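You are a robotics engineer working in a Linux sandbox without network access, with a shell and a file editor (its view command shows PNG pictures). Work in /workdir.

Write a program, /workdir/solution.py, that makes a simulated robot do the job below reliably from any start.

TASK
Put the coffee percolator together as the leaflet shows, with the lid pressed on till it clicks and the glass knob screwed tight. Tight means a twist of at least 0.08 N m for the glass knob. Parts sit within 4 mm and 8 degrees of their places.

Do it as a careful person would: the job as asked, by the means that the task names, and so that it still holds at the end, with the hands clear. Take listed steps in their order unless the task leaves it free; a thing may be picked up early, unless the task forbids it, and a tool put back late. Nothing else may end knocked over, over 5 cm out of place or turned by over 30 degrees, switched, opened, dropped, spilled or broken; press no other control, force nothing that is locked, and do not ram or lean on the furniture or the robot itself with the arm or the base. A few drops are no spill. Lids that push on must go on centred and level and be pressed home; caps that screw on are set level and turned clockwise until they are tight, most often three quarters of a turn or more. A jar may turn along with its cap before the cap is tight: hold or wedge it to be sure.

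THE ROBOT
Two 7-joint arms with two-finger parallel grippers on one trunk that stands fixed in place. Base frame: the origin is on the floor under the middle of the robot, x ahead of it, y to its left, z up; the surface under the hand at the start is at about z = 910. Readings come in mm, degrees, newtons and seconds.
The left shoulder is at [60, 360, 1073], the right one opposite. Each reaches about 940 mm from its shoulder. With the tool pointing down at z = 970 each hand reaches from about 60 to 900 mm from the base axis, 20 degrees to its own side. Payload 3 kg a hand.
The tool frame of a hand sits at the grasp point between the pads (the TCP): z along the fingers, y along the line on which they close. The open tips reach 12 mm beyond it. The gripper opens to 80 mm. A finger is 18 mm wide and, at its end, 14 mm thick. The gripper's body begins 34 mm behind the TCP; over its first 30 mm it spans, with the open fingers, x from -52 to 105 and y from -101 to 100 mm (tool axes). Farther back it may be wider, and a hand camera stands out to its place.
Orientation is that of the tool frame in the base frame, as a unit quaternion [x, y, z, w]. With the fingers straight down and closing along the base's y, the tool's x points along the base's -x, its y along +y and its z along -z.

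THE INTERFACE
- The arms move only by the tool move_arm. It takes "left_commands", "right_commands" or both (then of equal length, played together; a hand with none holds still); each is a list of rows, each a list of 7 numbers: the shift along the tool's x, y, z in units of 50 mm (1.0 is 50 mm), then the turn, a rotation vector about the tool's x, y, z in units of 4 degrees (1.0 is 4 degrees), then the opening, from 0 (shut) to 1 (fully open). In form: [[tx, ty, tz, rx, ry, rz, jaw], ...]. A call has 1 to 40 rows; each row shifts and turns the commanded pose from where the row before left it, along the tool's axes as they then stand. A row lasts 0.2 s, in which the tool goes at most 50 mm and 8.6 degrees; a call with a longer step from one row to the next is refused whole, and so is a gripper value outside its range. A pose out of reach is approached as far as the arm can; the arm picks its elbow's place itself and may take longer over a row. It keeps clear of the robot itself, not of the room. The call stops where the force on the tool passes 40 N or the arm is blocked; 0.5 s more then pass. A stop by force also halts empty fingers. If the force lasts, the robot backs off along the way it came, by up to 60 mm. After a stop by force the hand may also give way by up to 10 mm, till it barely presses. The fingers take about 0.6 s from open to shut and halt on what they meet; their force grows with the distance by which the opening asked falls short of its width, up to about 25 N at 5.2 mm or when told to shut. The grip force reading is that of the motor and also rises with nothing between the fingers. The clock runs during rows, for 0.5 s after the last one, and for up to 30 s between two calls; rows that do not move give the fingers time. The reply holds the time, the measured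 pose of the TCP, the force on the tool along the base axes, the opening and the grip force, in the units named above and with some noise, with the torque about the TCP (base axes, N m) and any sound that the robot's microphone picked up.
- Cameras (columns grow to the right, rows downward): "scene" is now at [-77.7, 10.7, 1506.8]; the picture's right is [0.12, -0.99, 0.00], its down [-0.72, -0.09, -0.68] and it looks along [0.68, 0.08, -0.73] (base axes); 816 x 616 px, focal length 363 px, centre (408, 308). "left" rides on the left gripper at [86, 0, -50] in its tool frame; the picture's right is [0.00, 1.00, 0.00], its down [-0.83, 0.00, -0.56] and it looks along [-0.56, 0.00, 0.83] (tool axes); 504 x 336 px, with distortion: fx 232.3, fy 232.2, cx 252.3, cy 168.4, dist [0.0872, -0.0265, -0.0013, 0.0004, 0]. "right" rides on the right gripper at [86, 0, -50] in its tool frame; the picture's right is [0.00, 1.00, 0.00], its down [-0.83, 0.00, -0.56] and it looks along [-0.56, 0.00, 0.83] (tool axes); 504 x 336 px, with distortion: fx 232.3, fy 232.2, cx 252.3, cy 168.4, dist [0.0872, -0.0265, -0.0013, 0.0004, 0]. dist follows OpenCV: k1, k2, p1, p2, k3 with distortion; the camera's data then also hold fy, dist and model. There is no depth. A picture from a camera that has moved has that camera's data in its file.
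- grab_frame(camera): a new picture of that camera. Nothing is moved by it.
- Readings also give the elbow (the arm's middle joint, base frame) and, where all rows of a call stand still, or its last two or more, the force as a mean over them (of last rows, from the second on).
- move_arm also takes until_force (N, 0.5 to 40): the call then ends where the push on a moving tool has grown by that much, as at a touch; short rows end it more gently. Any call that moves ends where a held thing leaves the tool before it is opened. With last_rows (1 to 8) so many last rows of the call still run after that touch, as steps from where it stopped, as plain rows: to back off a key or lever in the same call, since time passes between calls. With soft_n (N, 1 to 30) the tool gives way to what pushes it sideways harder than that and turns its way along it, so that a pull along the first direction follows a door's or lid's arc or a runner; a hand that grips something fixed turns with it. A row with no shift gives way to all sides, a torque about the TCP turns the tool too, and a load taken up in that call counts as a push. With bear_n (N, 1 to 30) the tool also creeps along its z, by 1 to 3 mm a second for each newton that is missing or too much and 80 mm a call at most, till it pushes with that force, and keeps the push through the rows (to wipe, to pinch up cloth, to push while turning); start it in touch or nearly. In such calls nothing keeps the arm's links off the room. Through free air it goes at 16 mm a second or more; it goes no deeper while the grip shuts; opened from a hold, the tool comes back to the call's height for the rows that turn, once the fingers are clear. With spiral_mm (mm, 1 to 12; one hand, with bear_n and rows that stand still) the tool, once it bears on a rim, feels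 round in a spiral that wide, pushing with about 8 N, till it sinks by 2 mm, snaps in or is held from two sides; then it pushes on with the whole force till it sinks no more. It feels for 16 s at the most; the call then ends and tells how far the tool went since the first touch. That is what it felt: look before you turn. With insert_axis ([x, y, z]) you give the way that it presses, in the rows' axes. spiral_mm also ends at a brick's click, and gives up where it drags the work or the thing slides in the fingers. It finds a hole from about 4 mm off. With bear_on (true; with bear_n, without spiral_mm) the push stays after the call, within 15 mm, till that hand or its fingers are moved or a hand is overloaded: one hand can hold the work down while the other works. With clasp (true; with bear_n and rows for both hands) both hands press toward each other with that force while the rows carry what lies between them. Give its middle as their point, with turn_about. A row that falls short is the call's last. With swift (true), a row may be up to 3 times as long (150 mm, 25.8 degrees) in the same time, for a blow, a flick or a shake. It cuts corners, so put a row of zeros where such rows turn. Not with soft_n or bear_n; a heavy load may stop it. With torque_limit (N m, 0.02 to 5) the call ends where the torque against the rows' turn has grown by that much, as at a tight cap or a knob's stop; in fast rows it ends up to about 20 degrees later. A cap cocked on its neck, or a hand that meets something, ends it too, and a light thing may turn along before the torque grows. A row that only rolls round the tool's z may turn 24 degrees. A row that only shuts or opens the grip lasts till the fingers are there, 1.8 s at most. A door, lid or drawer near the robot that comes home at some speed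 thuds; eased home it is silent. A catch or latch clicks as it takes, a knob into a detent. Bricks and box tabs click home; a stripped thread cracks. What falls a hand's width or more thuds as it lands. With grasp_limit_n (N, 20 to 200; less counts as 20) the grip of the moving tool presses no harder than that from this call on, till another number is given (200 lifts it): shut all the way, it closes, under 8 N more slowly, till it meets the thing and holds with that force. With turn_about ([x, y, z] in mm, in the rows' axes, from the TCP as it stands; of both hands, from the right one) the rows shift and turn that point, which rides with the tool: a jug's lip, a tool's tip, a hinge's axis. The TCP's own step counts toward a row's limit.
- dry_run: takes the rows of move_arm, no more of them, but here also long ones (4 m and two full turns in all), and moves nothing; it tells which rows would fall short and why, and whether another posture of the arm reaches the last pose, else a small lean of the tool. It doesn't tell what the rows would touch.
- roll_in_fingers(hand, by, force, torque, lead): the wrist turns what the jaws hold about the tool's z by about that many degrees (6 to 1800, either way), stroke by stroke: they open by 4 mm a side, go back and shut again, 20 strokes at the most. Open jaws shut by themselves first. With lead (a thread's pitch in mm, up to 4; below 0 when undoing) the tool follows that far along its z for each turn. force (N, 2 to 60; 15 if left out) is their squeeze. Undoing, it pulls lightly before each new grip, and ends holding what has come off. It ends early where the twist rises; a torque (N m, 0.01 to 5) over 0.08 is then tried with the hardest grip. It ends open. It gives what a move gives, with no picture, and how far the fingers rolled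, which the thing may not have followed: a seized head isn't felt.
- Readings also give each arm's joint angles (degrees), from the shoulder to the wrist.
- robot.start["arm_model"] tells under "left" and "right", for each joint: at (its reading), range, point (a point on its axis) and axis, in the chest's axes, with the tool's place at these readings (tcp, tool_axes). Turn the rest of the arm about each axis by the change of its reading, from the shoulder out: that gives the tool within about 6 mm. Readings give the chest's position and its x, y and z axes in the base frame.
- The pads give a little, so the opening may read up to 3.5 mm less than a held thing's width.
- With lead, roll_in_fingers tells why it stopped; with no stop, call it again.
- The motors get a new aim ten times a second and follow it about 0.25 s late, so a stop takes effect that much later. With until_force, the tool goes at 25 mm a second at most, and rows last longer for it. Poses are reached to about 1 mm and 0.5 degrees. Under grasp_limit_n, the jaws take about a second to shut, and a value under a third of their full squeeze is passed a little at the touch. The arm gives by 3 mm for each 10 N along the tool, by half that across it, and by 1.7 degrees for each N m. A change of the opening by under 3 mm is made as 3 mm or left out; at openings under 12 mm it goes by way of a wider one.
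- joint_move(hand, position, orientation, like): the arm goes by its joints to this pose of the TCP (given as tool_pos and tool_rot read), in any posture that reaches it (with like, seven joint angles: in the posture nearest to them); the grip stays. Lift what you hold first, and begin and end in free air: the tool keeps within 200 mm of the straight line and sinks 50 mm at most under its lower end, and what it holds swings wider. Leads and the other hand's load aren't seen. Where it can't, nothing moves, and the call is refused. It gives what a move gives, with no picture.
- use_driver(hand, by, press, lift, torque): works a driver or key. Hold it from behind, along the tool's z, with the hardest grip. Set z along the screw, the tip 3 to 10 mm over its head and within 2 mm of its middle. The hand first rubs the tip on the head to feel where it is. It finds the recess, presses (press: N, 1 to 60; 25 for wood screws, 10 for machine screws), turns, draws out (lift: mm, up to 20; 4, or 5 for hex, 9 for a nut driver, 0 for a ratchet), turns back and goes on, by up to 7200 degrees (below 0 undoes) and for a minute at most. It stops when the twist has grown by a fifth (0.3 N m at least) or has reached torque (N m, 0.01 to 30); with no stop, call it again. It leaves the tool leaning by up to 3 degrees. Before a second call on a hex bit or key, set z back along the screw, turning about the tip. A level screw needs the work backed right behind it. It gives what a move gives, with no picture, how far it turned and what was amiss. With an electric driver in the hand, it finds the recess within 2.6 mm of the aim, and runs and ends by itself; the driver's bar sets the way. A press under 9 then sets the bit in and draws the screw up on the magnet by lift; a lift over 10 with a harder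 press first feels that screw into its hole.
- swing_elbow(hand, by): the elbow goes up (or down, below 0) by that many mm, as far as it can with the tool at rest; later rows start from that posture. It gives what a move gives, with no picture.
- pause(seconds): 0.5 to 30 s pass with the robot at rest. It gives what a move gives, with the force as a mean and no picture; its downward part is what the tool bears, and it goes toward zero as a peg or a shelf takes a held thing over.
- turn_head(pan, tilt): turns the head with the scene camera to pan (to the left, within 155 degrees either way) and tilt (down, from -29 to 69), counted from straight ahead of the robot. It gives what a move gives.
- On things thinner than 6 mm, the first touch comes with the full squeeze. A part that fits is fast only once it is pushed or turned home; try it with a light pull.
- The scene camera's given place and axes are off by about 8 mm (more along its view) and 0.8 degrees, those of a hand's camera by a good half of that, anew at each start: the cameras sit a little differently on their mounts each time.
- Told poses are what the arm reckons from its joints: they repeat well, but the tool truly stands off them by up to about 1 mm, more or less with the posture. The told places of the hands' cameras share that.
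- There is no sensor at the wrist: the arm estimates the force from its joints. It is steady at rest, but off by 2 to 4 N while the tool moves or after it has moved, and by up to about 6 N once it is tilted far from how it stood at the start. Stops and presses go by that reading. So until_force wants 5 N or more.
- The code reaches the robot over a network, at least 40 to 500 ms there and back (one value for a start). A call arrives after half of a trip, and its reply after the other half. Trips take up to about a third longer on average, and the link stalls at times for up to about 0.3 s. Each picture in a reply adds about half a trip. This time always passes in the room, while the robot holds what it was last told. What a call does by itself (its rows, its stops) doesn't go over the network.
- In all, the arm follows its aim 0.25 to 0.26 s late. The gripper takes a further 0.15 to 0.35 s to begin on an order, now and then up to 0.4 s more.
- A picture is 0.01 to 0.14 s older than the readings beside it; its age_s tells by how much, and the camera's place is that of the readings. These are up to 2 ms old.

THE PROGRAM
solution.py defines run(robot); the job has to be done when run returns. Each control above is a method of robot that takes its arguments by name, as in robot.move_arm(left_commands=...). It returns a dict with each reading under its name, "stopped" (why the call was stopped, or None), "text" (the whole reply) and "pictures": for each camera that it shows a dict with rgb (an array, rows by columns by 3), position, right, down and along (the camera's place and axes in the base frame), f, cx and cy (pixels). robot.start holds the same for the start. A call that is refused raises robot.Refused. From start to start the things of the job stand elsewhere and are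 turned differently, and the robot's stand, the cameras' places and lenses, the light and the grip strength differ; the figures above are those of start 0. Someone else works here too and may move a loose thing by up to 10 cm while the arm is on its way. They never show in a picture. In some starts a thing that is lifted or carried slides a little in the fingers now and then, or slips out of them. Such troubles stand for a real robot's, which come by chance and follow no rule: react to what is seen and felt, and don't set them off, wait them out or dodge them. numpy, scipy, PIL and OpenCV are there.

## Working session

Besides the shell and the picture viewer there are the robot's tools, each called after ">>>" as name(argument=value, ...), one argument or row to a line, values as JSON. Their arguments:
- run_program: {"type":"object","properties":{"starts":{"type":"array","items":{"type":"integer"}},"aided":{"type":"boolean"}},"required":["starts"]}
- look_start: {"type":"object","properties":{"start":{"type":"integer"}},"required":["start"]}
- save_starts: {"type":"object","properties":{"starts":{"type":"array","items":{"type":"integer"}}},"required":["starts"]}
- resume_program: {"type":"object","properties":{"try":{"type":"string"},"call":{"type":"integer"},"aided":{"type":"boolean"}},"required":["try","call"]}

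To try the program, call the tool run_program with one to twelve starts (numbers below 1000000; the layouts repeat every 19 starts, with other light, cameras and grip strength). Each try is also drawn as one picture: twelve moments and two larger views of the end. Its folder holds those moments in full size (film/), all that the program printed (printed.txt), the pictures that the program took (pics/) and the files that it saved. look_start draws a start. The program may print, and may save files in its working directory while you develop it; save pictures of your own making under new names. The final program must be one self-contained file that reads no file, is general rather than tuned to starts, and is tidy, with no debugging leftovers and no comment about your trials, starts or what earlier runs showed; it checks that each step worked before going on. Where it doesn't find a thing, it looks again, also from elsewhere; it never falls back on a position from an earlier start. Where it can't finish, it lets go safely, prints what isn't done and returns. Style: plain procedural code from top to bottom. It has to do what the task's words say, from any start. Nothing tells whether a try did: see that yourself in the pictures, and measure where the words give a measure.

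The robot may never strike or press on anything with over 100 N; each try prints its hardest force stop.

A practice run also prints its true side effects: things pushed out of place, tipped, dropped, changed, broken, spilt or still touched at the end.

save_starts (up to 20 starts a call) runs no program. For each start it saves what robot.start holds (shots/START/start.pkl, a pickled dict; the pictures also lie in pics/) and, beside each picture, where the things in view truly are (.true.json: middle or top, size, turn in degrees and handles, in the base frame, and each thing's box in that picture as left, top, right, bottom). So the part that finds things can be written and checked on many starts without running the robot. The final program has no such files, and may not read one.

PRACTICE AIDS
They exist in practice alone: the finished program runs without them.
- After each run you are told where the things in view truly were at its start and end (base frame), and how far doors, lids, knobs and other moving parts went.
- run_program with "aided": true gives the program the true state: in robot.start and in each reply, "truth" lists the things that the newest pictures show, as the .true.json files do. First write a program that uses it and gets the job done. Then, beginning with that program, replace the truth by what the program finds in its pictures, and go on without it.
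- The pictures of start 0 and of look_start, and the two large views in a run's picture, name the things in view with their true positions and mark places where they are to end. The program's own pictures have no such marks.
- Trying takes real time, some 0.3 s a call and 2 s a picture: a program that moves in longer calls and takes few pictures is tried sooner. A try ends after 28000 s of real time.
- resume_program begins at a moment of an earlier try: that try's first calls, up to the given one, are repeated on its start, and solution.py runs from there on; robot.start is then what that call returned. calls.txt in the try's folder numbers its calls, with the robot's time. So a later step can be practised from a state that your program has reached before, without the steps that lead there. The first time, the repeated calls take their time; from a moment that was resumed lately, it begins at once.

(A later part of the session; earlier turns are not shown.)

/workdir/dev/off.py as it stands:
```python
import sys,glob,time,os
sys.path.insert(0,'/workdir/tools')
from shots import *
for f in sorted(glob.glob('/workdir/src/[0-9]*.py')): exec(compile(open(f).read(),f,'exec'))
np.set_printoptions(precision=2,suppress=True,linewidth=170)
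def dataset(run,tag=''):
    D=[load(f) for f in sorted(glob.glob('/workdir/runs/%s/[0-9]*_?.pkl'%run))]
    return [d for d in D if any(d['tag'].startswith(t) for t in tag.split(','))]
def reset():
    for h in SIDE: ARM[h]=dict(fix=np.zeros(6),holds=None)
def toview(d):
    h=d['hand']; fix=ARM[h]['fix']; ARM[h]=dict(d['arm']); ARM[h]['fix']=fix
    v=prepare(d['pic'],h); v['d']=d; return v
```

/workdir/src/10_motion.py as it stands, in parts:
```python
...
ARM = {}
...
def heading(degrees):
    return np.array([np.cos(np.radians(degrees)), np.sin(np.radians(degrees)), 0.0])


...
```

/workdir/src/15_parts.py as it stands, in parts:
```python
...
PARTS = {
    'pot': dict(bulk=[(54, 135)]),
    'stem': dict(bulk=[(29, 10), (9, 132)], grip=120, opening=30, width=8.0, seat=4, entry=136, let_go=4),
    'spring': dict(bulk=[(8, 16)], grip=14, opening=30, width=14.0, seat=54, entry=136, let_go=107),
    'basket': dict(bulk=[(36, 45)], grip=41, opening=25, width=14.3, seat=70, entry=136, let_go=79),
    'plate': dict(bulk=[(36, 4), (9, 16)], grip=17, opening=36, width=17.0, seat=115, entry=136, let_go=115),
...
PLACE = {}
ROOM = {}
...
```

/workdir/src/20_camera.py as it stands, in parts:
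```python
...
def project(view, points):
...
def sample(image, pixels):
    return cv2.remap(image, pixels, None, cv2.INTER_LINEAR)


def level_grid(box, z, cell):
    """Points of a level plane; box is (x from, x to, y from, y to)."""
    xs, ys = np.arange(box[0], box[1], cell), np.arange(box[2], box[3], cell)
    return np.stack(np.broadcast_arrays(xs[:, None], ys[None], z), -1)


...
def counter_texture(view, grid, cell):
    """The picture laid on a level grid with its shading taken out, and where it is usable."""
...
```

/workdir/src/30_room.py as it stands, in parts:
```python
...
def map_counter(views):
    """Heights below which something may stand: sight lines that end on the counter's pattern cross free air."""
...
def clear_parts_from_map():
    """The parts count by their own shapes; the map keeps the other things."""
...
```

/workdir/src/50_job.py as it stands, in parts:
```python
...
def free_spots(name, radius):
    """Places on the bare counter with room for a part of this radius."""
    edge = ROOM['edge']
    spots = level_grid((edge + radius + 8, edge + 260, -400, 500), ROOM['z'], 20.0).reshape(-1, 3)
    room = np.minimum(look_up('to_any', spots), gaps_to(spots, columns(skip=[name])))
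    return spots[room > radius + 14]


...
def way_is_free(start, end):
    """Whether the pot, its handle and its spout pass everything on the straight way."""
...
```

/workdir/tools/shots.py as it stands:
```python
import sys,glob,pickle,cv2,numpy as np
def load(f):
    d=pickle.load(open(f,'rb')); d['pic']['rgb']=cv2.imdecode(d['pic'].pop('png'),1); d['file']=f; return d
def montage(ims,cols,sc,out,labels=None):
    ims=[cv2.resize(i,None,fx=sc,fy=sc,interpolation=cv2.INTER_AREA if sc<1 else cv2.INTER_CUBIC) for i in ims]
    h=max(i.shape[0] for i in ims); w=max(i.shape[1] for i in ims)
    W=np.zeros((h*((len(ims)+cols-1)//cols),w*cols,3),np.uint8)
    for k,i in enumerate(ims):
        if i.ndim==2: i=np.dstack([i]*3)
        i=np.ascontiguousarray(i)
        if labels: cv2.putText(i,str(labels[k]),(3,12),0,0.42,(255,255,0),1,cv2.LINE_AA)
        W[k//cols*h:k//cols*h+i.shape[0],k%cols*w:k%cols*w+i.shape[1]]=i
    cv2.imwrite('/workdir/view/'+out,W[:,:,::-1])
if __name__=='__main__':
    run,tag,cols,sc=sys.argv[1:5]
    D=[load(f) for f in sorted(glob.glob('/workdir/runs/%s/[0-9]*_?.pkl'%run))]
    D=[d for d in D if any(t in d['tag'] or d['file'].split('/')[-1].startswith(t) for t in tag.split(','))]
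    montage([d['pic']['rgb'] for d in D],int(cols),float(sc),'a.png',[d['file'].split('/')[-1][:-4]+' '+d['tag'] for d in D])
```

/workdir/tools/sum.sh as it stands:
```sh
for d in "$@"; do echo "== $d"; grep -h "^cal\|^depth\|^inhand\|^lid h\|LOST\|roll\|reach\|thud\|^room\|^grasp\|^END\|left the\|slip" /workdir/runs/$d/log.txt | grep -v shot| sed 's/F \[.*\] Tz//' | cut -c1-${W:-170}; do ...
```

```bash
cd /workdir; W=130 sh tools/sum.sh 013_start{8,15,14,2,1,16} | grep -v "^inhand\|^cal"
```

```text
== 013_start8
room 1102 (np.float64(75.75638745090491), array([674.        ,  40.        , 909.74533409]))
room 69 (np.float64(-31.483351001298985), None)
grasp stem 6 left [ 658.          221.         1029.74533409  -73.08555129    0.        ] True
depth stem 0.1
room 63 (np.float64(-37.47855182238231), None)
grasp spring 24 left [ 732.          154.          923.74533409 -122.04279617    0.        ] True
depth spring 0.2
room 39 (np.float64(-61.39427574715354), None)
grasp basket 18 left [778.         229.         950.74533409  19.66004583   0.        ] True
depth basket 0.1
room 20 (np.float64(-79.53481991769193), None)
grasp plate 7 right [ 779.         -101.          926.74533409  124.81016283    0.        ] True
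depth plate -0.3
room 13 (np.float64(-86.85417145938891), None)
grasp lid 7 right [ 767.         -266.          940.74533409   22.57340895    0.        ] True
depth lid 0.4
lid heard True
grasp knob 5 right [ 658.         -243.          930.74533409   71.07020258    0.        ] True
depth knob -1.0
188 roll l [674.6, 40.7, 1083.9] y-117 t0.2 r-0.5  0.31 w 51.1 t 391.3 {'hand': 'left', 'by': 360, 'torque': 0.14, 'lead': 3} ['fi
190 roll l [675.3, 41.5, 1083.9] y-221 t0.4 r0.0  0.05 w 32.9 t 405.9 {'hand': 'left', 'by': 360, 'torque': 0.14, 'lead': 3} ['hea
END {'pot': [675.0, 39.0, 977.0, 0, -102.0], 'stem': [676.0, 41.0, 980.0, 0, -140.0], 'spring': [676.0, 41.0, 972.0, 0, 22.0], 'ba
== 013_start15
room 542 (np.float64(441.6998158264829), None)
grasp stem 14 left [ 785.          308.         1031.55708258   55.89753482  -12.        ] True
depth stem -0.2
room 535 (np.float64(435.35655481451647), None)
grasp spring 418 left [ 899.           77.          926.94637736 -213.63957574  -36.        ] False
END {'pot': [757.0, 144.0, 977.0, 0, -92.0], 'stem': [758.0, 145.0, 980.0, 0, -111.0], 'spring': [899.0, 77.0, 918.0, 0, -118.0], 
== 013_start14
room 829 (np.float64(148.28485748540538), array([762.        , 260.        , 909.54273428]))
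room 829 (np.float64(148.28485748540538), array([762.        , 260.        , 909.54273428]))
room 829 (np.float64(148.28485748540538), array([762.        , 260.        , 909.54273428]))
grasp stem 51 left [ 677.          337.         1029.54273428  -62.13483474    0.        ] False
room 812 (np.float64(712.4831661692538), None)
grasp stem 22 right [ 757.          100.         1032.16590956  198.42366595  -24.        ] True
depth stem -0.1
room 778 (np.float64(678.2033857199099), None)
grasp spring 32 right [700.           7.         925.15171071 -15.16842374 -12.        ] True
depth spring 0.0
room 746 (np.float64(645.8348822170128), None)
grasp basket 20 right [665.         195.         953.16590956 177.53188209 -24.        ] True
depth basket 4.9
room 719 (np.float64(619.3715265446547), None)
grasp plate 23 right [ 668.         -118.          928.15171071  156.70385718  -12.        ] True
depth plate 0.8
room 697 (np.float64(27.64592225321563), array([642.        , -80.        , 909.54273428]))
room 697 (np.float64(27.64592225321563), array([642.        , -80.        , 909.54273428]))
room 697 (np.float64(27.64592225321563), array([642.        , -80.        , 909.54273428]))
grasp lid 12 right [ 755.         -303.          942.15171071   64.68858474  -12.        ] True
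room 697 (np.float64(27.64592225321563), array([642.        , -80.        , 909.54273428]))
room 697 (np.float64(27.64592225321563), array([642.        , -80.        , 909.54273428]))
room 697 (np.float64(27.64592225321563), array([642.        , -80.        , 909.54273428]))
grasp lid 12 right [ 755.         -303.          942.15171071   64.68858474  -12.        ] True
room 697 (np.float64(28.08362637937281), array([642.        , -80.        , 909.54273428]))
room 697 (np.float64(28.08362637937281), array([642.        , -80.        , 909.54273428]))
room 697 (np.float64(28.08362637937281), array([642.        , -80.        , 909.54273428]))
grasp lid 13 right [ 797.         -378.          942.15171071   58.60092396  -12.        ] True
depth lid 2.1
lid heard True
grasp knob 14 right [692.         104.         932.15171071 171.28526713 -12.        ] True
depth knob -0.1
202 roll r [756.2, -91.9, 1110.1] y-249 t-0.1 r-0.1  0.11 w 0.0 t 377.5 {'hand': 'right', 'by': 360, 'torque': 0.14, 'lead': 3} ['
END {'pot': [794.0, -80.0, 977.0, 0, -95.0], 'stem': [795.0, -78.0, 980.0, 0, -117.0], 'spring': [794.0, -79.0, 972.0, 0, -79.0], 
== 013_start2
room 150 (np.float64(50.24083256814532), None)
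grasp stem 13 left [ 800.          462.         1031.46223747 -112.15192685  -12.        ] True
depth stem -0.2
room 136 (np.float64(36.21902884248965), None)
grasp spring 16 left [687.         301.         923.85326104 -50.3756398    0.        ] True
depth spring -0.7
room 120 (np.float64(20.11291999133617), None)
grasp basket 5 left [685.         407.         950.85326104 -55.69945178   0.        ] True
depth basket 0.4
room 115 (np.float64(14.699086360605435), None)
grasp plate 9 left [709.          -5.         926.85326104  30.64643812   0.        ] True
depth plate -0.3
room 106 (np.float64(6.165949177286535), None)
grasp lid 51 right [ 744.         -164.          940.85326104   75.98963974    0.        ] False
room 62 (np.float64(-38.199129020889515), None)
grasp lid 7 left [ 683.         -100.          940.85326104  -96.44077922    0.        ] True
depth lid 0.3
lid heard True
grasp knob 41 left [ 812.            7.          933.47643632 -220.1460598   -24.        ] True
depth knob -0.2
190 roll l [765.3, 179.0, 1083.7] y-104 t-0.6 r0.2  0.03 w 51.1 t 420.6 {'hand': 'left', 'by': 360, 'torque': 0.14, 'lead': 3} ['f
192 roll l [764.9, 179.0, 1083.5] y-119 t-0.7 r-0.0  0.06 w 51.0 t 435.5 {'hand': 'left', 'by': 360, 'torque': 0.14, 'lead': 3} ['
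END {'pot': [765.0, 178.0, 977.0, 0, -103.0], 'stem': [767.0, 180.0, 980.0, 0, 13.0], 'spring': [767.0, 179.0, 972.0, 0, -16.0], '
== 013_start1
room 43 (np.float64(-57.12421152143867), None)
grasp stem 6 left [ 721.          225.         1029.8932429   -71.54311168    0.        ] True
depth stem -0.1
room 37 (np.float64(-63.39243329261069), None)
grasp spring 15 left [612.         194.         925.50221933 -91.73732717 -12.        ] True
depth spring -0.0
room 22 (np.float64(-78.40473697014838), None)
grasp basket 5 left [589.         293.         950.8932429  -52.21831016   0.        ] True
depth basket 0.1
room 17 (np.float64(-83.48824141243651), None)
grasp plate 6 right [ 693.         -185.          926.8932429    30.45406158    0.        ] True
depth plate 0.1
room 10 (np.float64(-90.40661405360417), None)
grasp lid 5 right [ 620.         -354.          940.8932429    60.61385986    0.        ] True
depth lid 3.8
lid heard True
grasp knob 5 right [ 573.         -150.          930.8932429    82.26206914    0.        ] True
depth knob -0.3
176 roll l [647.2, 43.0, 1086.2] y-119 t0.3 r0.1  -0.02 w 51.2 t 346.1 {'hand': 'left', 'by': 360, 'torque': 0.14, 'lead': 3} ['fi
178 roll l [648.0, 44.0, 1085.7] y-119 t0.2 r-0.3  -0.04 w 51.2 t 375.4 {'hand': 'left', 'by': 360, 'torque': 0.14, 'lead': 3} ['f
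180 roll l [647.4, 44.4, 1085.5] y-119 t0.3 r-0.7  -0.07 w 51.2 t 404.9 {'hand': 'left', 'by': 360, 'torque': 0.14, 'lead': 3} ['f
182 roll l [647.1, 44.7, 1086.0] y-119 t0.3 r-0.6  0.06 w 51.2 t 435.1 {'hand': 'left', 'by': 360, 'torque': 0.14, 'lead': 3} ['fi
END {'pot': [648.0, 44.0, 977.0, 0, -24.0], 'stem': [646.0, 44.0, 980.0, 0, -138.0], 'spring': [647.0, 43.0, 972.0, 0, 79.0], 'bas
== 013_start16
room 439 (np.float64(338.7839244362335), None)
grasp stem 14 right [ 676.           95.         1031.12396929  141.45092318  -12.        ] True
depth stem -0.1
room 421 (np.float64(320.82958913608906), None)
grasp spring 367 left [ 834.           70.          926.13816814 -200.53981872  -24.        ] True
END {'pot': [715.0, -41.0, 977.0, 0, -171.0], 'stem': [718.0, -41.0, 980.0, 0, 133.0], 'spring': [834.0, 70.0, 918.0, 0, -128.0], 
```

```bash
cd /workdir/dev && cat >> off.py <<'E'
def log(*a): pass
def setup(run):
    reset(); D=dataset(run); V=[toview(d) for d in D if d['tag']=='survey' and d['hand']!='scene']
    z,ARM['left']['fix'],ARM['right']['fix'],edge=pickle.load(open('/workdir/runs/%s/cal.pk'%run,'rb'))
    ROOM.clear(); ROOM.update(z=z,edge=edge,box=(edge-60,edge+500,-620,720))
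    return D,V
HALF={'pot':67.5,'stem':66,'spring':8,'basket':22.5,'plate':8,'lid':15.5,'knob':15.5}
def tfoot(T,name):
    t=T[name]; p=np.array([t[0],t[1],t[2]-HALF[name]],float)
    if p[2]<912: p[2]=ROOM['z']
    if name=='pot': p-=1.5*heading(t[4])
    return p
def truth_place(T):
    PLACE.clear()
    for n in PARTS: PLACE[n]=tfoot(T,n)
    ROOM['handle']=T['pot'][4]
E
cat > t6.py <<'E'
from off import *
import warnings; warnings.simplefilter('ignore')
ims=[]
for run in sys.argv[1:]:
    D,V=setup(run); truth_place(V[-1]['d']['TRUE']); map_counter(V); clear_parts_from_map()
    grid=level_grid(ROOM['box'],ROOM['z'],2.0)
    med=np.nan_to_num(np.nanmedian([np.where(counter_texture(v,grid,2)[1][...,None],sample(v['rgb'],project(v,grid)),np.nan) for v in V],0)).astype(np.uint8)
    for p in free_spots('pot',54): cv2.circle(med,(int((p[1]-ROOM['box'][2])/2),int((p[0]-ROOM['box'][0])/2)),2,(0,255,0) if way_is_free(PLACE['pot'],p) else (255,0,0),-1)
    H=cv2.applyColorMap((ROOM['carved']*0.94).astype(np.uint8),cv2.COLORMAP_TURBO)[...,::-1].copy()
    H[(ROOM['to_tall']>0)&(ROOM['to_tall']<5)]=255
    ims+=[med,cv2.resize(H,med.shape[1::-1],interpolation=0)]
montage(ims,2,1,'a.png')
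E
python t6.py 013_start15 013_start14 013_start16 013_start1
```

```text
(no output)
```

View /workdir/view/a.png

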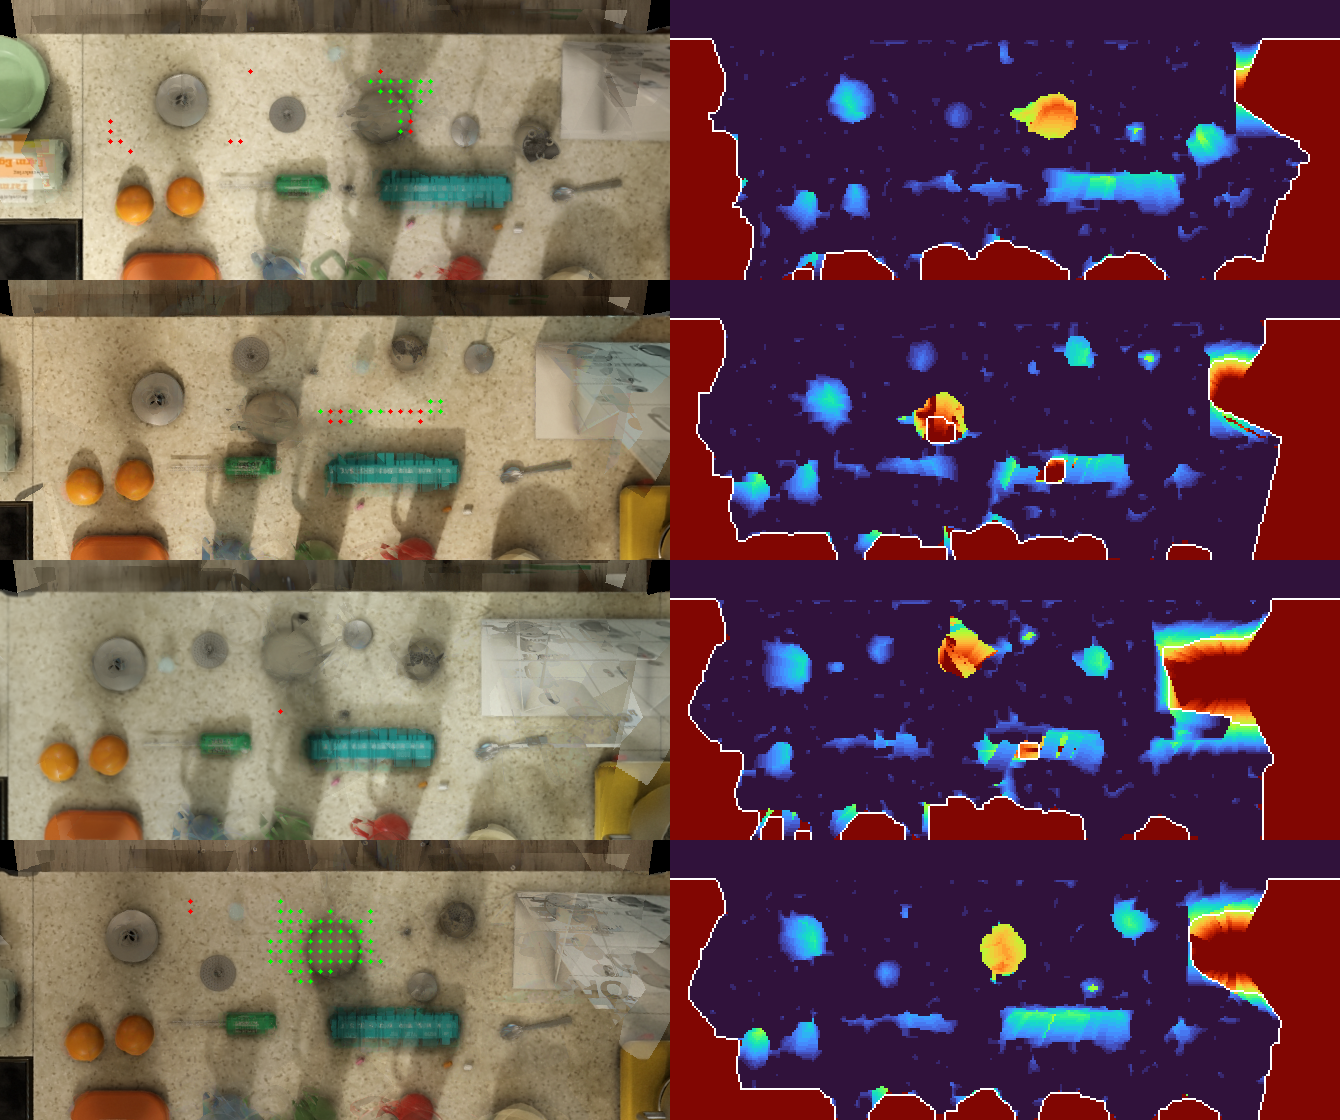

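```bash
cd /workdir && for s in 1 8 2; do echo == $s; sed -n '/^depth knob/,$p' runs/013_start$s/log.txt | grep -v "truth.*\(stem\|spring\|basket\|plate\)\|shot" | tail -n +8 | sed "s/{'hand.*3}//" | cut -c1-260 | head -24; done
```

```text
== 1
   truth 165_r knob [648.0, 44.0, 1082.0, 0, -98.0] [1067.0, 1098.0]
166 move r [616.4, 41.3, 1129.4] y-176 t-0.1 r0.1 F [-0.6, -1.7, 2.8] Tz -0.06 w 0.0 t 295.5  
167 move r [568.5, -92.3, 1064.9] y59 t50.3 r-0.1 F [1.3, -0.6, 1.5] Tz 0.24 w 0.0 t 301.1  
168 move l [340.3, 470.7, 1258.2] y-0 t0.0 r-0.3 F [-0.1, -0.3, 1.2] Tz -0.18 w 54.5 t 302.8  
169 move l [647.1, 44.1, 1142.8] y-118 t0.1 r0.4 F [-0.5, 0.5, 0.7] Tz 0.06 w 54.5 t 308.4  
171 move l [647.8, 43.8, 1117.6] y-118 t0.1 r0.1 F [-1.1, 1.4, 0.8] Tz -0.01 w 54.5 t 309.4  
172 move l [647.8, 43.7, 1087.2] y-118 t0.1 r0.1 F [-0.4, -0.5, 3.9] Tz 0.04 w 54.5 t 311.6 {'until_force': 8} 
173 move l [647.7, 43.6, 1087.3] y-118 t0.1 r0.1 F [-0.2, -0.3, 4.0] Tz 0.05 w 33.0 t 313.7  
174 move r [599.4, -39.5, 1014.2] y59 t50.0 r0.1 F [-0.2, 3.2, 3.5] Tz 0.04 w 0.0 t 315.3  
175 move r [610.7, -19.9, 994.6] y59 t50.1 r0.1 F [0.4, 1.3, 1.6] Tz 0.08 w 0.0 t 317.2 {'until_force': 8} 
176 roll l [647.2, 43.0, 1086.2] y-119 t0.3 r0.1 F [-0.8, 0.3, 0.8] Tz -0.02 w 51.2 t 346.1  ['fingers rolled: 360.0', 'strokes: 4']
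   truth 177_l pot [649.0, 42.0, 977.0, 0, -19.0] [910.0, 1045.0]
   truth 177_l lid [647.0, 43.0, 1055.0, 0, 86.0] [1039.0, 1070.0]
   truth 177_l knob [647.0, 43.0, 1081.0, 0, -99.0] [1065.0, 1096.0]
178 roll l [648.0, 44.0, 1085.7] y-119 t0.2 r-0.3 F [-0.1, -0.6, 2.4] Tz -0.04 w 51.2 t 375.4  ['fingers rolled: 360.0', 'strokes: 4']
   truth 179_l pot [650.0, 43.0, 977.0, 0, -21.0] [910.0, 1045.0]
   truth 179_l lid [648.0, 44.0, 1055.0, 0, -109.0] [1039.0, 1070.0]
   truth 179_l knob [648.0, 44.0, 1079.0, 0, -100.0] [1063.0, 1094.0]
180 roll l [647.4, 44.4, 1085.5] y-119 t0.3 r-0.7 F [0.4, -1.4, 2.9] Tz -0.07 w 51.2 t 404.9  ['fingers rolled: 360.0', 'strokes: 4']
   truth 181_l pot [650.0, 43.0, 977.0, 0, -22.0] [910.0, 1045.0]
   truth 181_l lid [647.0, 44.0, 1055.0, 0, -73.0] [1039.0, 1070.0]
   truth 181_l knob [647.0, 44.0, 1078.0, 0, -100.0] [1063.0, 1094.0]
182 roll l [647.1, 44.7, 1086.0] y-119 t0.3 r-0.6 F [0.6, -1.1, 2.2] Tz 0.06 w 51.2 t 435.1  ['fingers rolled: 360.0', 'strokes: 4']
   truth 183_l pot [648.0, 44.0, 977.0, 0, -24.0] [910.0, 1045.0]
== 8
178 move r [643.7, 39.1, 1129.7] y-177 t-0.1 r0.1 F [-1.1, -0.9, 0.0] Tz 0.1 w 0.0 t 339.1  
179 move r [591.5, -93.1, 1065.0] y58 t49.9 r0.2 F [2.1, -0.4, -1.0] Tz 0.31 w 0.0 t 344.8  
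180 move l [338.6, 469.5, 1259.6] y0 t0.1 r0.1 F [-2.4, -0.6, 0.1] Tz 0.19 w 54.0 t 346.6  
181 move l [674.3, 41.3, 1143.6] y-117 t-0.1 r0.3 F [0.0, -1.1, -0.2] Tz 0.28 w 54.0 t 352.3  
183 move l [675.3, 40.8, 1117.6] y-117 t-0.1 r0.2 F [-1.5, -0.2, -1.1] Tz 0.16 w 54.0 t 353.7  
184 move l [674.7, 40.7, 1087.6] y-117 t0.1 r-0.2 F [-1.6, 0.9, 1.0] Tz 0.43 w 54.0 t 355.9 {'until_force': 8} 
185 move l [674.5, 40.7, 1087.7] y-117 t0.1 r-0.2 F [-0.9, 1.1, 0.7] Tz 0.4 w 32.6 t 357.6  
186 move r [624.2, -41.0, 1013.5] y58 t50.0 r0.2 F [1.3, -0.1, -0.6] Tz 0.12 w 0.0 t 359.3  
187 move r [636.1, -21.9, 994.5] y58 t50.0 r0.3 F [0.8, -0.4, 0.4] Tz 0.27 w 0.0 t 361.4 {'until_force': 8} 
188 roll l [674.6, 40.7, 1083.9] y-117 t0.2 r-0.5 F [0.2, 0.2, -0.5] Tz 0.31 w 51.1 t 391.3  ['fingers rolled: 360.0', 'strokes: 4']
   truth 189_l pot [677.0, 41.0, 977.0, 0, -13.0] [910.0, 1045.0]
   truth 189_l lid [675.0, 41.0, 1055.0, 0, -157.0] [1039.0, 1070.0]
   truth 189_l knob [675.0, 41.0, 1078.0, 0, -171.0] [1063.0, 1094.0]
190 roll l [675.3, 41.5, 1083.9] y-221 t0.4 r0.0 F [-1.2, 0.0, 0.1] Tz 0.05 w 32.9 t 405.9  ['heard: pop', 'fingers rolled: 82.0', 'strokes: 3', 'stopped: it has come off its thread and is still held']
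   truth 191_l pot [675.0, 39.0, 977.0, 0, -102.0] [910.0, 1045.0]
   truth 191_l lid [675.0, 42.0, 1055.0, 0, 119.0] [1039.0, 1071.0]
   truth 191_l knob [675.0, 42.0, 1078.0, 0, 86.0] [1063.0, 1094.0]
192 move r [591.6, -93.1, 1064.9] y58 t50.2 r-0.2 F [1.0, 0.3, -0.5] Tz 0.08 w 0.0 t 407.6  
193 move l [675.3, 41.7, 1083.8] y-221 t0.4 r0.0 F [0.1, 0.6, -1.4] Tz 0.15 w 53.6 t 409.3  
194 move l [675.0, 41.2, 1153.5] y-221 t0.4 r0.0 F [-0.7, 0.4, 0.2] Tz 0.04 w 53.6 t 410.9  
196 move l [340.0, 469.3, 1260.1] y-0 t0.1 r-0.2 F [-0.6, -0.4, 0.3] Tz -0.01 w 53.6 t 419.5  
197 move r [338.8, -470.7, 1260.1] y-0 t-0.1 r-0.0 F [-1.0, -0.6, 1.2] Tz 0.0 w 0.0 t 423.8  
END {'pot': [675.0, 39.0, 977.0, 0, -102.0], 'stem': [676.0, 41.0, 980.0, 0, -140.0], 'spring': [676.0, 41.0, 972.0, 0, 22.0], 'basket': [676.0, 41.0, 1002.0, 0, -28.0], 'plate': [676.0, 41.0, 1033.0, 0, -37.0], 'lid': [675.0, 42.0, 1055.0, 0, 119.0], 'knob': 
== 2
179 move l [339.9, 469.1, 1260.7] y0 t-0.2 r0.1 F [-1.2, 0.0, -0.2] Tz 0.06 w 53.6 t 365.7  
180 move r [340.6, -470.3, 1259.6] y0 t0.0 r0.0 F [1.2, -0.5, -0.9] Tz -0.14 w 0.0 t 367.9  
181 move r [678.4, 46.3, 1065.2] y57 t50.1 r-0.1 F [1.5, -0.1, 0.4] Tz 0.13 w 0.0 t 373.8  
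182 move l [340.1, 469.0, 1260.7] y0 t-0.2 r0.1 F [-1.2, -0.2, 0.5] Tz 0.01 w 53.6 t 375.2  
183 move l [764.8, 179.8, 1141.7] y-104 t-0.1 r-0.1 F [-0.9, -0.8, 0.4] Tz 0.06 w 53.6 t 380.6  
185 move l [764.7, 179.9, 1117.0] y-104 t-0.2 r-0.0 F [-0.4, -0.7, 0.2] Tz 0.02 w 53.6 t 382.3  
186 move l [764.7, 179.5, 1087.2] y-104 t-0.2 r-0.0 F [-1.9, 0.8, 2.0] Tz 0.13 w 53.6 t 384.5 {'until_force': 8} 
187 move l [764.5, 179.6, 1087.2] y-104 t-0.2 r-0.0 F [-2.7, 1.4, 1.4] Tz 0.11 w 32.6 t 386.4  
188 move r [711.4, 98.3, 1013.4] y58 t49.9 r0.1 F [0.0, -0.2, 0.4] Tz 0.04 w 0.0 t 388.2  
189 move r [724.4, 117.6, 994.3] y58 t49.9 r0.1 F [0.8, 0.6, 1.4] Tz 0.05 w 0.0 t 390.4 {'until_force': 8} 
190 roll l [765.3, 179.0, 1083.7] y-104 t-0.6 r0.2 F [-2.1, -0.5, 0.0] Tz 0.03 w 51.1 t 420.6  ['fingers rolled: 360.0', 'strokes: 4']
   truth 191_l pot [765.0, 177.0, 977.0, 0, -104.0] [910.0, 1045.0]
   truth 191_l lid [766.0, 180.0, 1055.0, 0, 109.0] [1039.0, 1070.0]
   truth 191_l knob [766.0, 180.0, 1078.0, 0, 13.0] [1063.0, 1094.0]
192 roll l [764.9, 179.0, 1083.5] y-119 t-0.7 r-0.0 F [-0.8, 0.3, 2.0] Tz 0.06 w 51.0 t 435.5  ['fingers rolled: 1.0', 'strokes: 2', 'stopped: the twist at the wrist rose to the torque asked for']
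   truth 193_l pot [765.0, 178.0, 977.0, 0, -103.0] [910.0, 1045.0]
   truth 193_l knob [766.0, 180.0, 1078.0, 0, -1.0] [1063.0, 1094.0]
194 move r [679.0, 46.5, 1064.9] y58 t50.0 r0.1 F [2.2, 0.6, 1.2] Tz 0.05 w 0.0 t 437.6  
195 move l [764.8, 178.8, 1083.4] y-119 t-0.7 r-0.0 F [-0.9, 0.5, 0.6] Tz -0.06 w 54.0 t 439.0  
196 move l [764.6, 179.4, 1153.7] y-119 t-0.7 r-0.0 F [-1.4, -0.1, -0.1] Tz -0.04 w 54.0 t 440.8  
198 move l [339.3, 469.7, 1259.7] y0 t0.0 r-0.1 F [0.1, -1.0, 1.0] Tz 0.09 w 54.0 t 446.5  
199 move r [339.7, -469.7, 1259.9] y0 t0.1 r0.2 F [1.0, -0.8, 0.4] Tz 0.01 w 0.0 t 451.9  
END {'pot': [765.0, 178.0, 977.0, 0, -103.0], 'stem': [767.0, 180.0, 980.0, 0, 13.0], 'spring': [767.0, 179.0, 972.0, 0, -16.0], 'basket': [767.0, 180.0, 1002.0, 0, -112.0], 'plate': [767.0, 179.0, 1033.0, 0, 174.0], 'lid': [766.0, 180.0, 1055.0, 0, 109.0], 'k
```

```bash
cd /workdir && grep -o "^[0-9]* .... . \[[^]]*\]\|heard: [a-z, ]*" -h runs/013_start1/log.txt | grep -B1 heard; for s in 013_start1 013_start8 013_start2 012_start3; do echo == $s; sed -n '/over lid/,/^depth knob/p' runs/$s/log.txt | grep "truth.* lid\|heard\|bear\|until_force': 6\|^depth" | cut -c1-160; done;  sed -n '/^depth knob/,$p' runs/012_start3/log.txt | grep "truth.*\(lid\|pot\|knob\)\|roll " | cut -c1-100; sed -n '/^depth knob/,$p' runs/013_start1/log.txt | head -12 | cut -c1-100; cat runs/013_start1/printed.txt | head; tail -5 runs/013_start8/calls.txt; cut -c1-200 runs/006_start0/printed.txt | sed -n '32,60p'
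```

```text
142 move l [647.8, 43.4, 1083.0]
heard: snap
--
160 move r [648.4, 44.5, 1087.7]
heard: pop
== 013_start1
   truth 130_r lid [649.0, 43.0, 1068.0, 0, -52.0] [1053.0, 1084.0]
131 move r [648.4, 44.0, 1074.3] y-176 t-0.0 r-0.1 F [-1.9, 0.7, 2.7] Tz 0.0 w 33.3 t 237.2 {'until_force': 6} ["stopped in row 7 (right hand): the force on the
depth lid 3.8
   truth 132_r lid [649.0, 44.0, 1058.0, 1, -52.0] [1041.0, 1075.0]
   truth 136_r lid [648.0, 44.0, 1055.0, 0, -52.0] [1039.0, 1070.0]
142 move l [647.8, 43.4, 1083.0] y-118 t-0.0 r0.0 F [-0.2, 0.5, 3.1] Tz -0.01 w 17.5 t 259.5 {'until_force': 6} ['heard: snap', "stopped in row 12 (left hand): 
lid heard True
160 move r [648.4, 44.5, 1087.7] y-176 t0.3 r0.1 F [0.3, -1.1, 3.4] Tz -0.01 w 32.7 t 289.6 {'until_force': 6} ['heard: pop', "stopped in row 7 (right hand): th
depth knob -0.3
== 013_start8
   truth 142_r lid [675.0, 41.0, 1070.0, 0, -137.0] [1054.0, 1085.0]
143 move r [675.6, 40.4, 1071.2] y-177 t-0.0 r0.0 F [-0.7, 0.2, 1.3] Tz -0.11 w 32.6 t 275.5 {'until_force': 6} ["stopped in row 8 (right hand): the force on th
depth lid 0.4
   truth 144_r lid [675.0, 41.0, 1055.0, 0, -137.0] [1039.0, 1071.0]
154 move l [675.3, 41.4, 1082.7] y-118 t0.1 r0.1 F [-0.4, -1.0, 0.5] Tz 0.29 w 17.0 t 299.7 {'until_force': 6} ['heard: snap', "stopped in row 13 (left hand): t
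lid heard True
172 move r [674.6, 41.1, 1087.4] y-177 t-0.1 r0.0 F [-2.0, -1.2, 4.8] Tz 0.05 w 32.6 t 332.0 {'until_force': 6} 
depth knob -1.0
== 013_start2
   truth 145_l lid [766.0, 180.0, 1070.0, 0, 124.0] [1054.0, 1086.0]
146 move l [765.1, 179.5, 1070.5] y-164 t-0.1 r0.0 F [-1.4, -0.3, 1.7] Tz 0.08 w 32.3 t 307.3 {'until_force': 6} ["stopped in row 8 (left hand): the force on th
depth lid 0.3
   truth 147_l lid [766.0, 180.0, 1055.0, 0, 123.0] [1039.0, 1071.0]
156 move l [766.1, 180.2, 1082.7] y-104 t0.1 r-0.1 F [-2.3, -1.3, 2.5] Tz 0.14 w 17.4 t 323.6 {'until_force': 6} ['heard: snap', "stopped in row 13 (left hand):
lid heard True
   truth 158_l lid [765.0, 180.0, 1055.0, 0, 123.0] [1039.0, 1070.0]
173 move l [764.6, 180.1, 1090.5] y-165 t-24.1 r0.1 F [-2.2, 0.6, 2.2] Tz 0.1 w 32.6 t 353.1 {'until_force': 6} ["stopped in row 8 (left hand): the force on the
depth knob -0.2
== 012_start3
   truth 132_r lid [635.0, -3.0, 1069.0, 0, -161.0] [1053.0, 1085.0]
133 move r [634.6, -2.7, 1075.8] y-178 t-0.0 r-0.1 F [1.1, 1.4, 2.5] Tz 0.15 w 32.2 t 270.4 {'until_force': 6} ["stopped in row 7 (right hand): the force on the
depth lid 5.5
   truth 134_r lid [635.0, -3.0, 1060.0, 0, -161.0] [1044.0, 1076.0]
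   truth 138_r lid [634.0, -1.0, 1055.0, 0, -161.0] [1039.0, 1070.0]
143 move r [634.4, -0.9, 1082.9] y-238 t0.0 r0.2 F [-1.0, -0.5, 3.0] Tz 0.12 w 17.2 t 285.0 {'until_force': 6} ['heard: snap', "stopped in row 12 (right hand): 
lid heard True
160 move r [635.6, -1.2, 1086.9] y-178 t0.0 r0.2 F [1.1, 0.7, 2.0] Tz 0.27 w 32.8 t 315.3 {'until_force': 6} ["stopped in row 8 (right hand): the force on the t
depth knob -0.4
   truth 161_r pot [635.0, -4.0, 977.0, 0, -102.0] [910.0, 1045.0]
   truth 161_r lid [635.0, -1.0, 1055.0, 0, -160.0] [1039.0, 1071.0]
   truth 161_r knob [635.0, -1.0, 1082.0, 0, 141.0] [1067.0, 1098.0]
176 roll r [634.6, -0.9, 1083.3] y-58 t0.2 r-0.1 F [0.9, 0.1, 1.3] Tz 0.16 w 51.2 t 360.8 {'hand': '
   truth 177_r pot [634.0, -4.0, 977.0, 0, -117.0] [910.0, 1045.0]
   truth 177_r lid [635.0, -2.0, 1055.0, 0, -176.0] [1039.0, 1070.0]
   truth 177_r knob [635.0, -2.0, 1078.0, 0, 141.0] [1063.0, 1094.0]
178 roll r [635.1, -2.8, 1082.9] y30 t-0.0 r-0.1 F [0.4, 0.4, 1.8] Tz 0.05 w 51.2 t 386.1 {'hand': '
   truth 179_r pot [631.0, -3.0, 977.0, 0, 168.0] [910.0, 1045.0]
   truth 179_r lid [634.0, -4.0, 1055.0, 0, 108.0] [1039.0, 1070.0]
   truth 179_r knob [634.0, -4.0, 1078.0, 0, 50.0] [1063.0, 1094.0]
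depth knob -0.3
161 shot 161_r in knob
   truth 161_r spring [648.0, 42.0, 972.0, 0, 86.0] [964.0, 980.0]
   truth 161_r lid [648.0, 44.0, 1055.0, 1, -52.0] [1039.0, 1071.0]
   truth 161_r knob [648.0, 44.0, 1082.0, 1, -98.0] [1067.0, 1098.0]
162 move r [648.4, 44.6, 1087.7] y-176 t0.3 r0.1 F [0.2, -0.9, 2.4] Tz -0.01 w 53.8 t 291.3  
163 move r [648.4, 44.5, 1132.3] y-175 t0.3 r0.1 F [-0.6, -1.8, 4.7] Tz -0.12 w 53.8 t 292.7  
164 move r [616.3, 41.3, 1129.6] y-176 t-0.2 r0.1 F [-0.8, -1.0, 3.0] Tz -0.09 w 53.8 t 293.6  
165 shot 165_r placed knob
   truth 165_r lid [648.0, 44.0, 1055.0, 0, -52.0] [1039.0, 1070.0]
   truth 165_r knob [648.0, 44.0, 1082.0, 0, -98.0] [1067.0, 1098.0]
166 move r [616.4, 41.3, 1129.4] y-176 t-0.1 r0.1 F [-0.6, -1.7, 2.8] Tz -0.06 w 0.0 t 295.5  
193 409.3 s move_arm
194 410.9 s move_arm
195 411.1 s grab_frame
196 419.5 s move_arm
197 423.8 s move_arm
go [ 607.  116. 1070.] r [607.3, 116.7, 1082.6] lean [0.2 0. ] F [1.3, 1.6, 1.2] Tz 0.12 w 16.4 0.0 t 164.5 ['heard: snap', "stopped in row 13 (right hand): the force on the tool changed by as much as
bear 6 r [607.3, 116.7, 1082.6] lean [0.3 0. ] F [0.7, 1.3, 5.4] Tz 0.12 w 16.4 0.1 t 166.3 
bear 10 r [607.3, 116.8, 1082.6] lean [0.3 0. ] F [0.4, 0.9, 9.8] Tz 0.12 w 16.4 0.1 t 168.3 
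bear 14 r [607.3, 116.8, 1082.6] lean [0.2 0. ] F [0.2, 0.9, 14.6] Tz 0.14 w 16.4 0.1 t 170.2 
bear 18 r [607.3, 116.8, 1082.6] lean [0.2 0.1] F [0.1, 0.8, 17.6] Tz 0.16 w 16.4 0.0 t 172.2 
bear 22 r [607.3, 116.9, 1082.6] lean [0.3 0.1] F [-0.3, 0.4, 22.4] Tz 0.14 w 16.4 0.1 t 174.2 
bear 26 r [607.3, 116.8, 1082.6] lean [0.3 0.1] F [-0.1, 2.0, 26.6] Tz 0.15 w 16.4 0.1 t 176.2 
bear 30 r [607.3, 116.9, 1082.6] lean [0.3 0.1] F [-1.0, -0.3, 29.8] Tz 0.16 w 16.4 0.0 t 178.2 
go [ 607.  116. 1130.] r [606.9, 115.4, 1110.6] lean [-0.2 -0.1] F [1.1, 0.9, 0.7] Tz 0.08 w 16.4 0.2 t 179.6 
go [ 526. -175. 1130.] r [525.3, -174.8, 1130.5] lean [-0.2 -0.1] F [0.5, 1.3, 0.5] Tz 0.16 w 56.3 0.1 t 182.3 
go [ 526. -175.  980.] r [525.9, -175.0, 980.9] lean [ 0.1 -0.1] F [0.5, 0.9, 0.7] Tz 0.19 w 56.3 0.1 t 184.1 
go [ 526. -175.  931.] r [526.6, -174.7, 930.4] lean [ 0.1 -0.1] F [0.9, 0.9, 0.3] Tz 0.22 w 56.3 0.1 t 185.9 
go [ 526. -175.  931.] r [525.5, -174.9, 931.5] lean [0.1 0.3] F [0.9, 1.2, 0.3] Tz 0.14 w 56.3 0.1 t 186.9 
jaws 0 r [525.6, -174.9, 931.4] lean [0.1 0.5] F [0.9, 1.3, 0.3] Tz 0.13 w 32.8 24.2 t 188.8 
   truth 10_knob_held knob [525.0, -175.0, 926.0, 0, -78.0] [910.0, 941.0]
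go [ 526. -175. 1110.] r [527.0, -174.4, 1109.6] lean [-0.1  0. ] F [1.1, 1.5, 0.4] Tz 0.09 w 32.8 24.6 t 191.4 
go [ 607.  116. 1110.] r [606.7, 115.8, 1107.6] lean [-0.1 -0.1] F [0.7, 0.9, 0.2] Tz 0.19 w 32.8 24.6 t 194.8 
go [ 607.  116. 1100.] r [606.8, 115.5, 1100.1] lean [0. 0.] F [0.0, 1.1, -0.9] Tz 0.08 w 32.8 26.0 t 195.8 
   truth 11_knob_over knob [606.0, 116.0, 1094.0, 0, -79.0] [1079.0, 1110.0]
go [ 607.  116. 1075.] r [606.7, 115.3, 1088.1] lean [0. 0.] F [-0.3, 0.8, 0.7] Tz 0.12 w 32.8 24.9 t 199.9 ["stopped in row 17 (right hand): the force on the tool changed by as much as was asked; the
   truth 12_knob_on pot [606.0, 113.0, 978.0, 0, -90.0] [910.0, 1045.0]
   truth 12_knob_on stem [607.0, 114.0, 980.0, 0, -101.0] [914.0, 1046.0]
   truth 12_knob_on spring [608.0, 114.0, 972.0, 0, 5.0] [964.0, 980.0]
   truth 12_knob_on basket [607.0, 114.0, 1002.0, 0, 34.0] [980.0, 1025.0]
   truth 12_knob_on plate [607.0, 114.0, 1033.0, 0, 18.0] [1025.0, 1041.0]
   truth 12_knob_on lid [606.0, 115.0, 1055.0, 0, -105.0] [1039.0, 1071.0]
   truth 12_knob_on knob [606.0, 115.0, 1082.0, 0, -78.0] [1067.0, 1098.0]
roll r [607.0, 114.7, 1084.6] lean [-0.3 -0. ] F [0.9, 1.6, 0.3] Tz 0.17 w 50.6 0.2 t 228.3 ['fingers rolled: 360.0', 'strokes: 3']
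   truth 13_rolled pot [606.0, 113.0, 977.0, 0, -110.0] [910.0, 1045.0]
```

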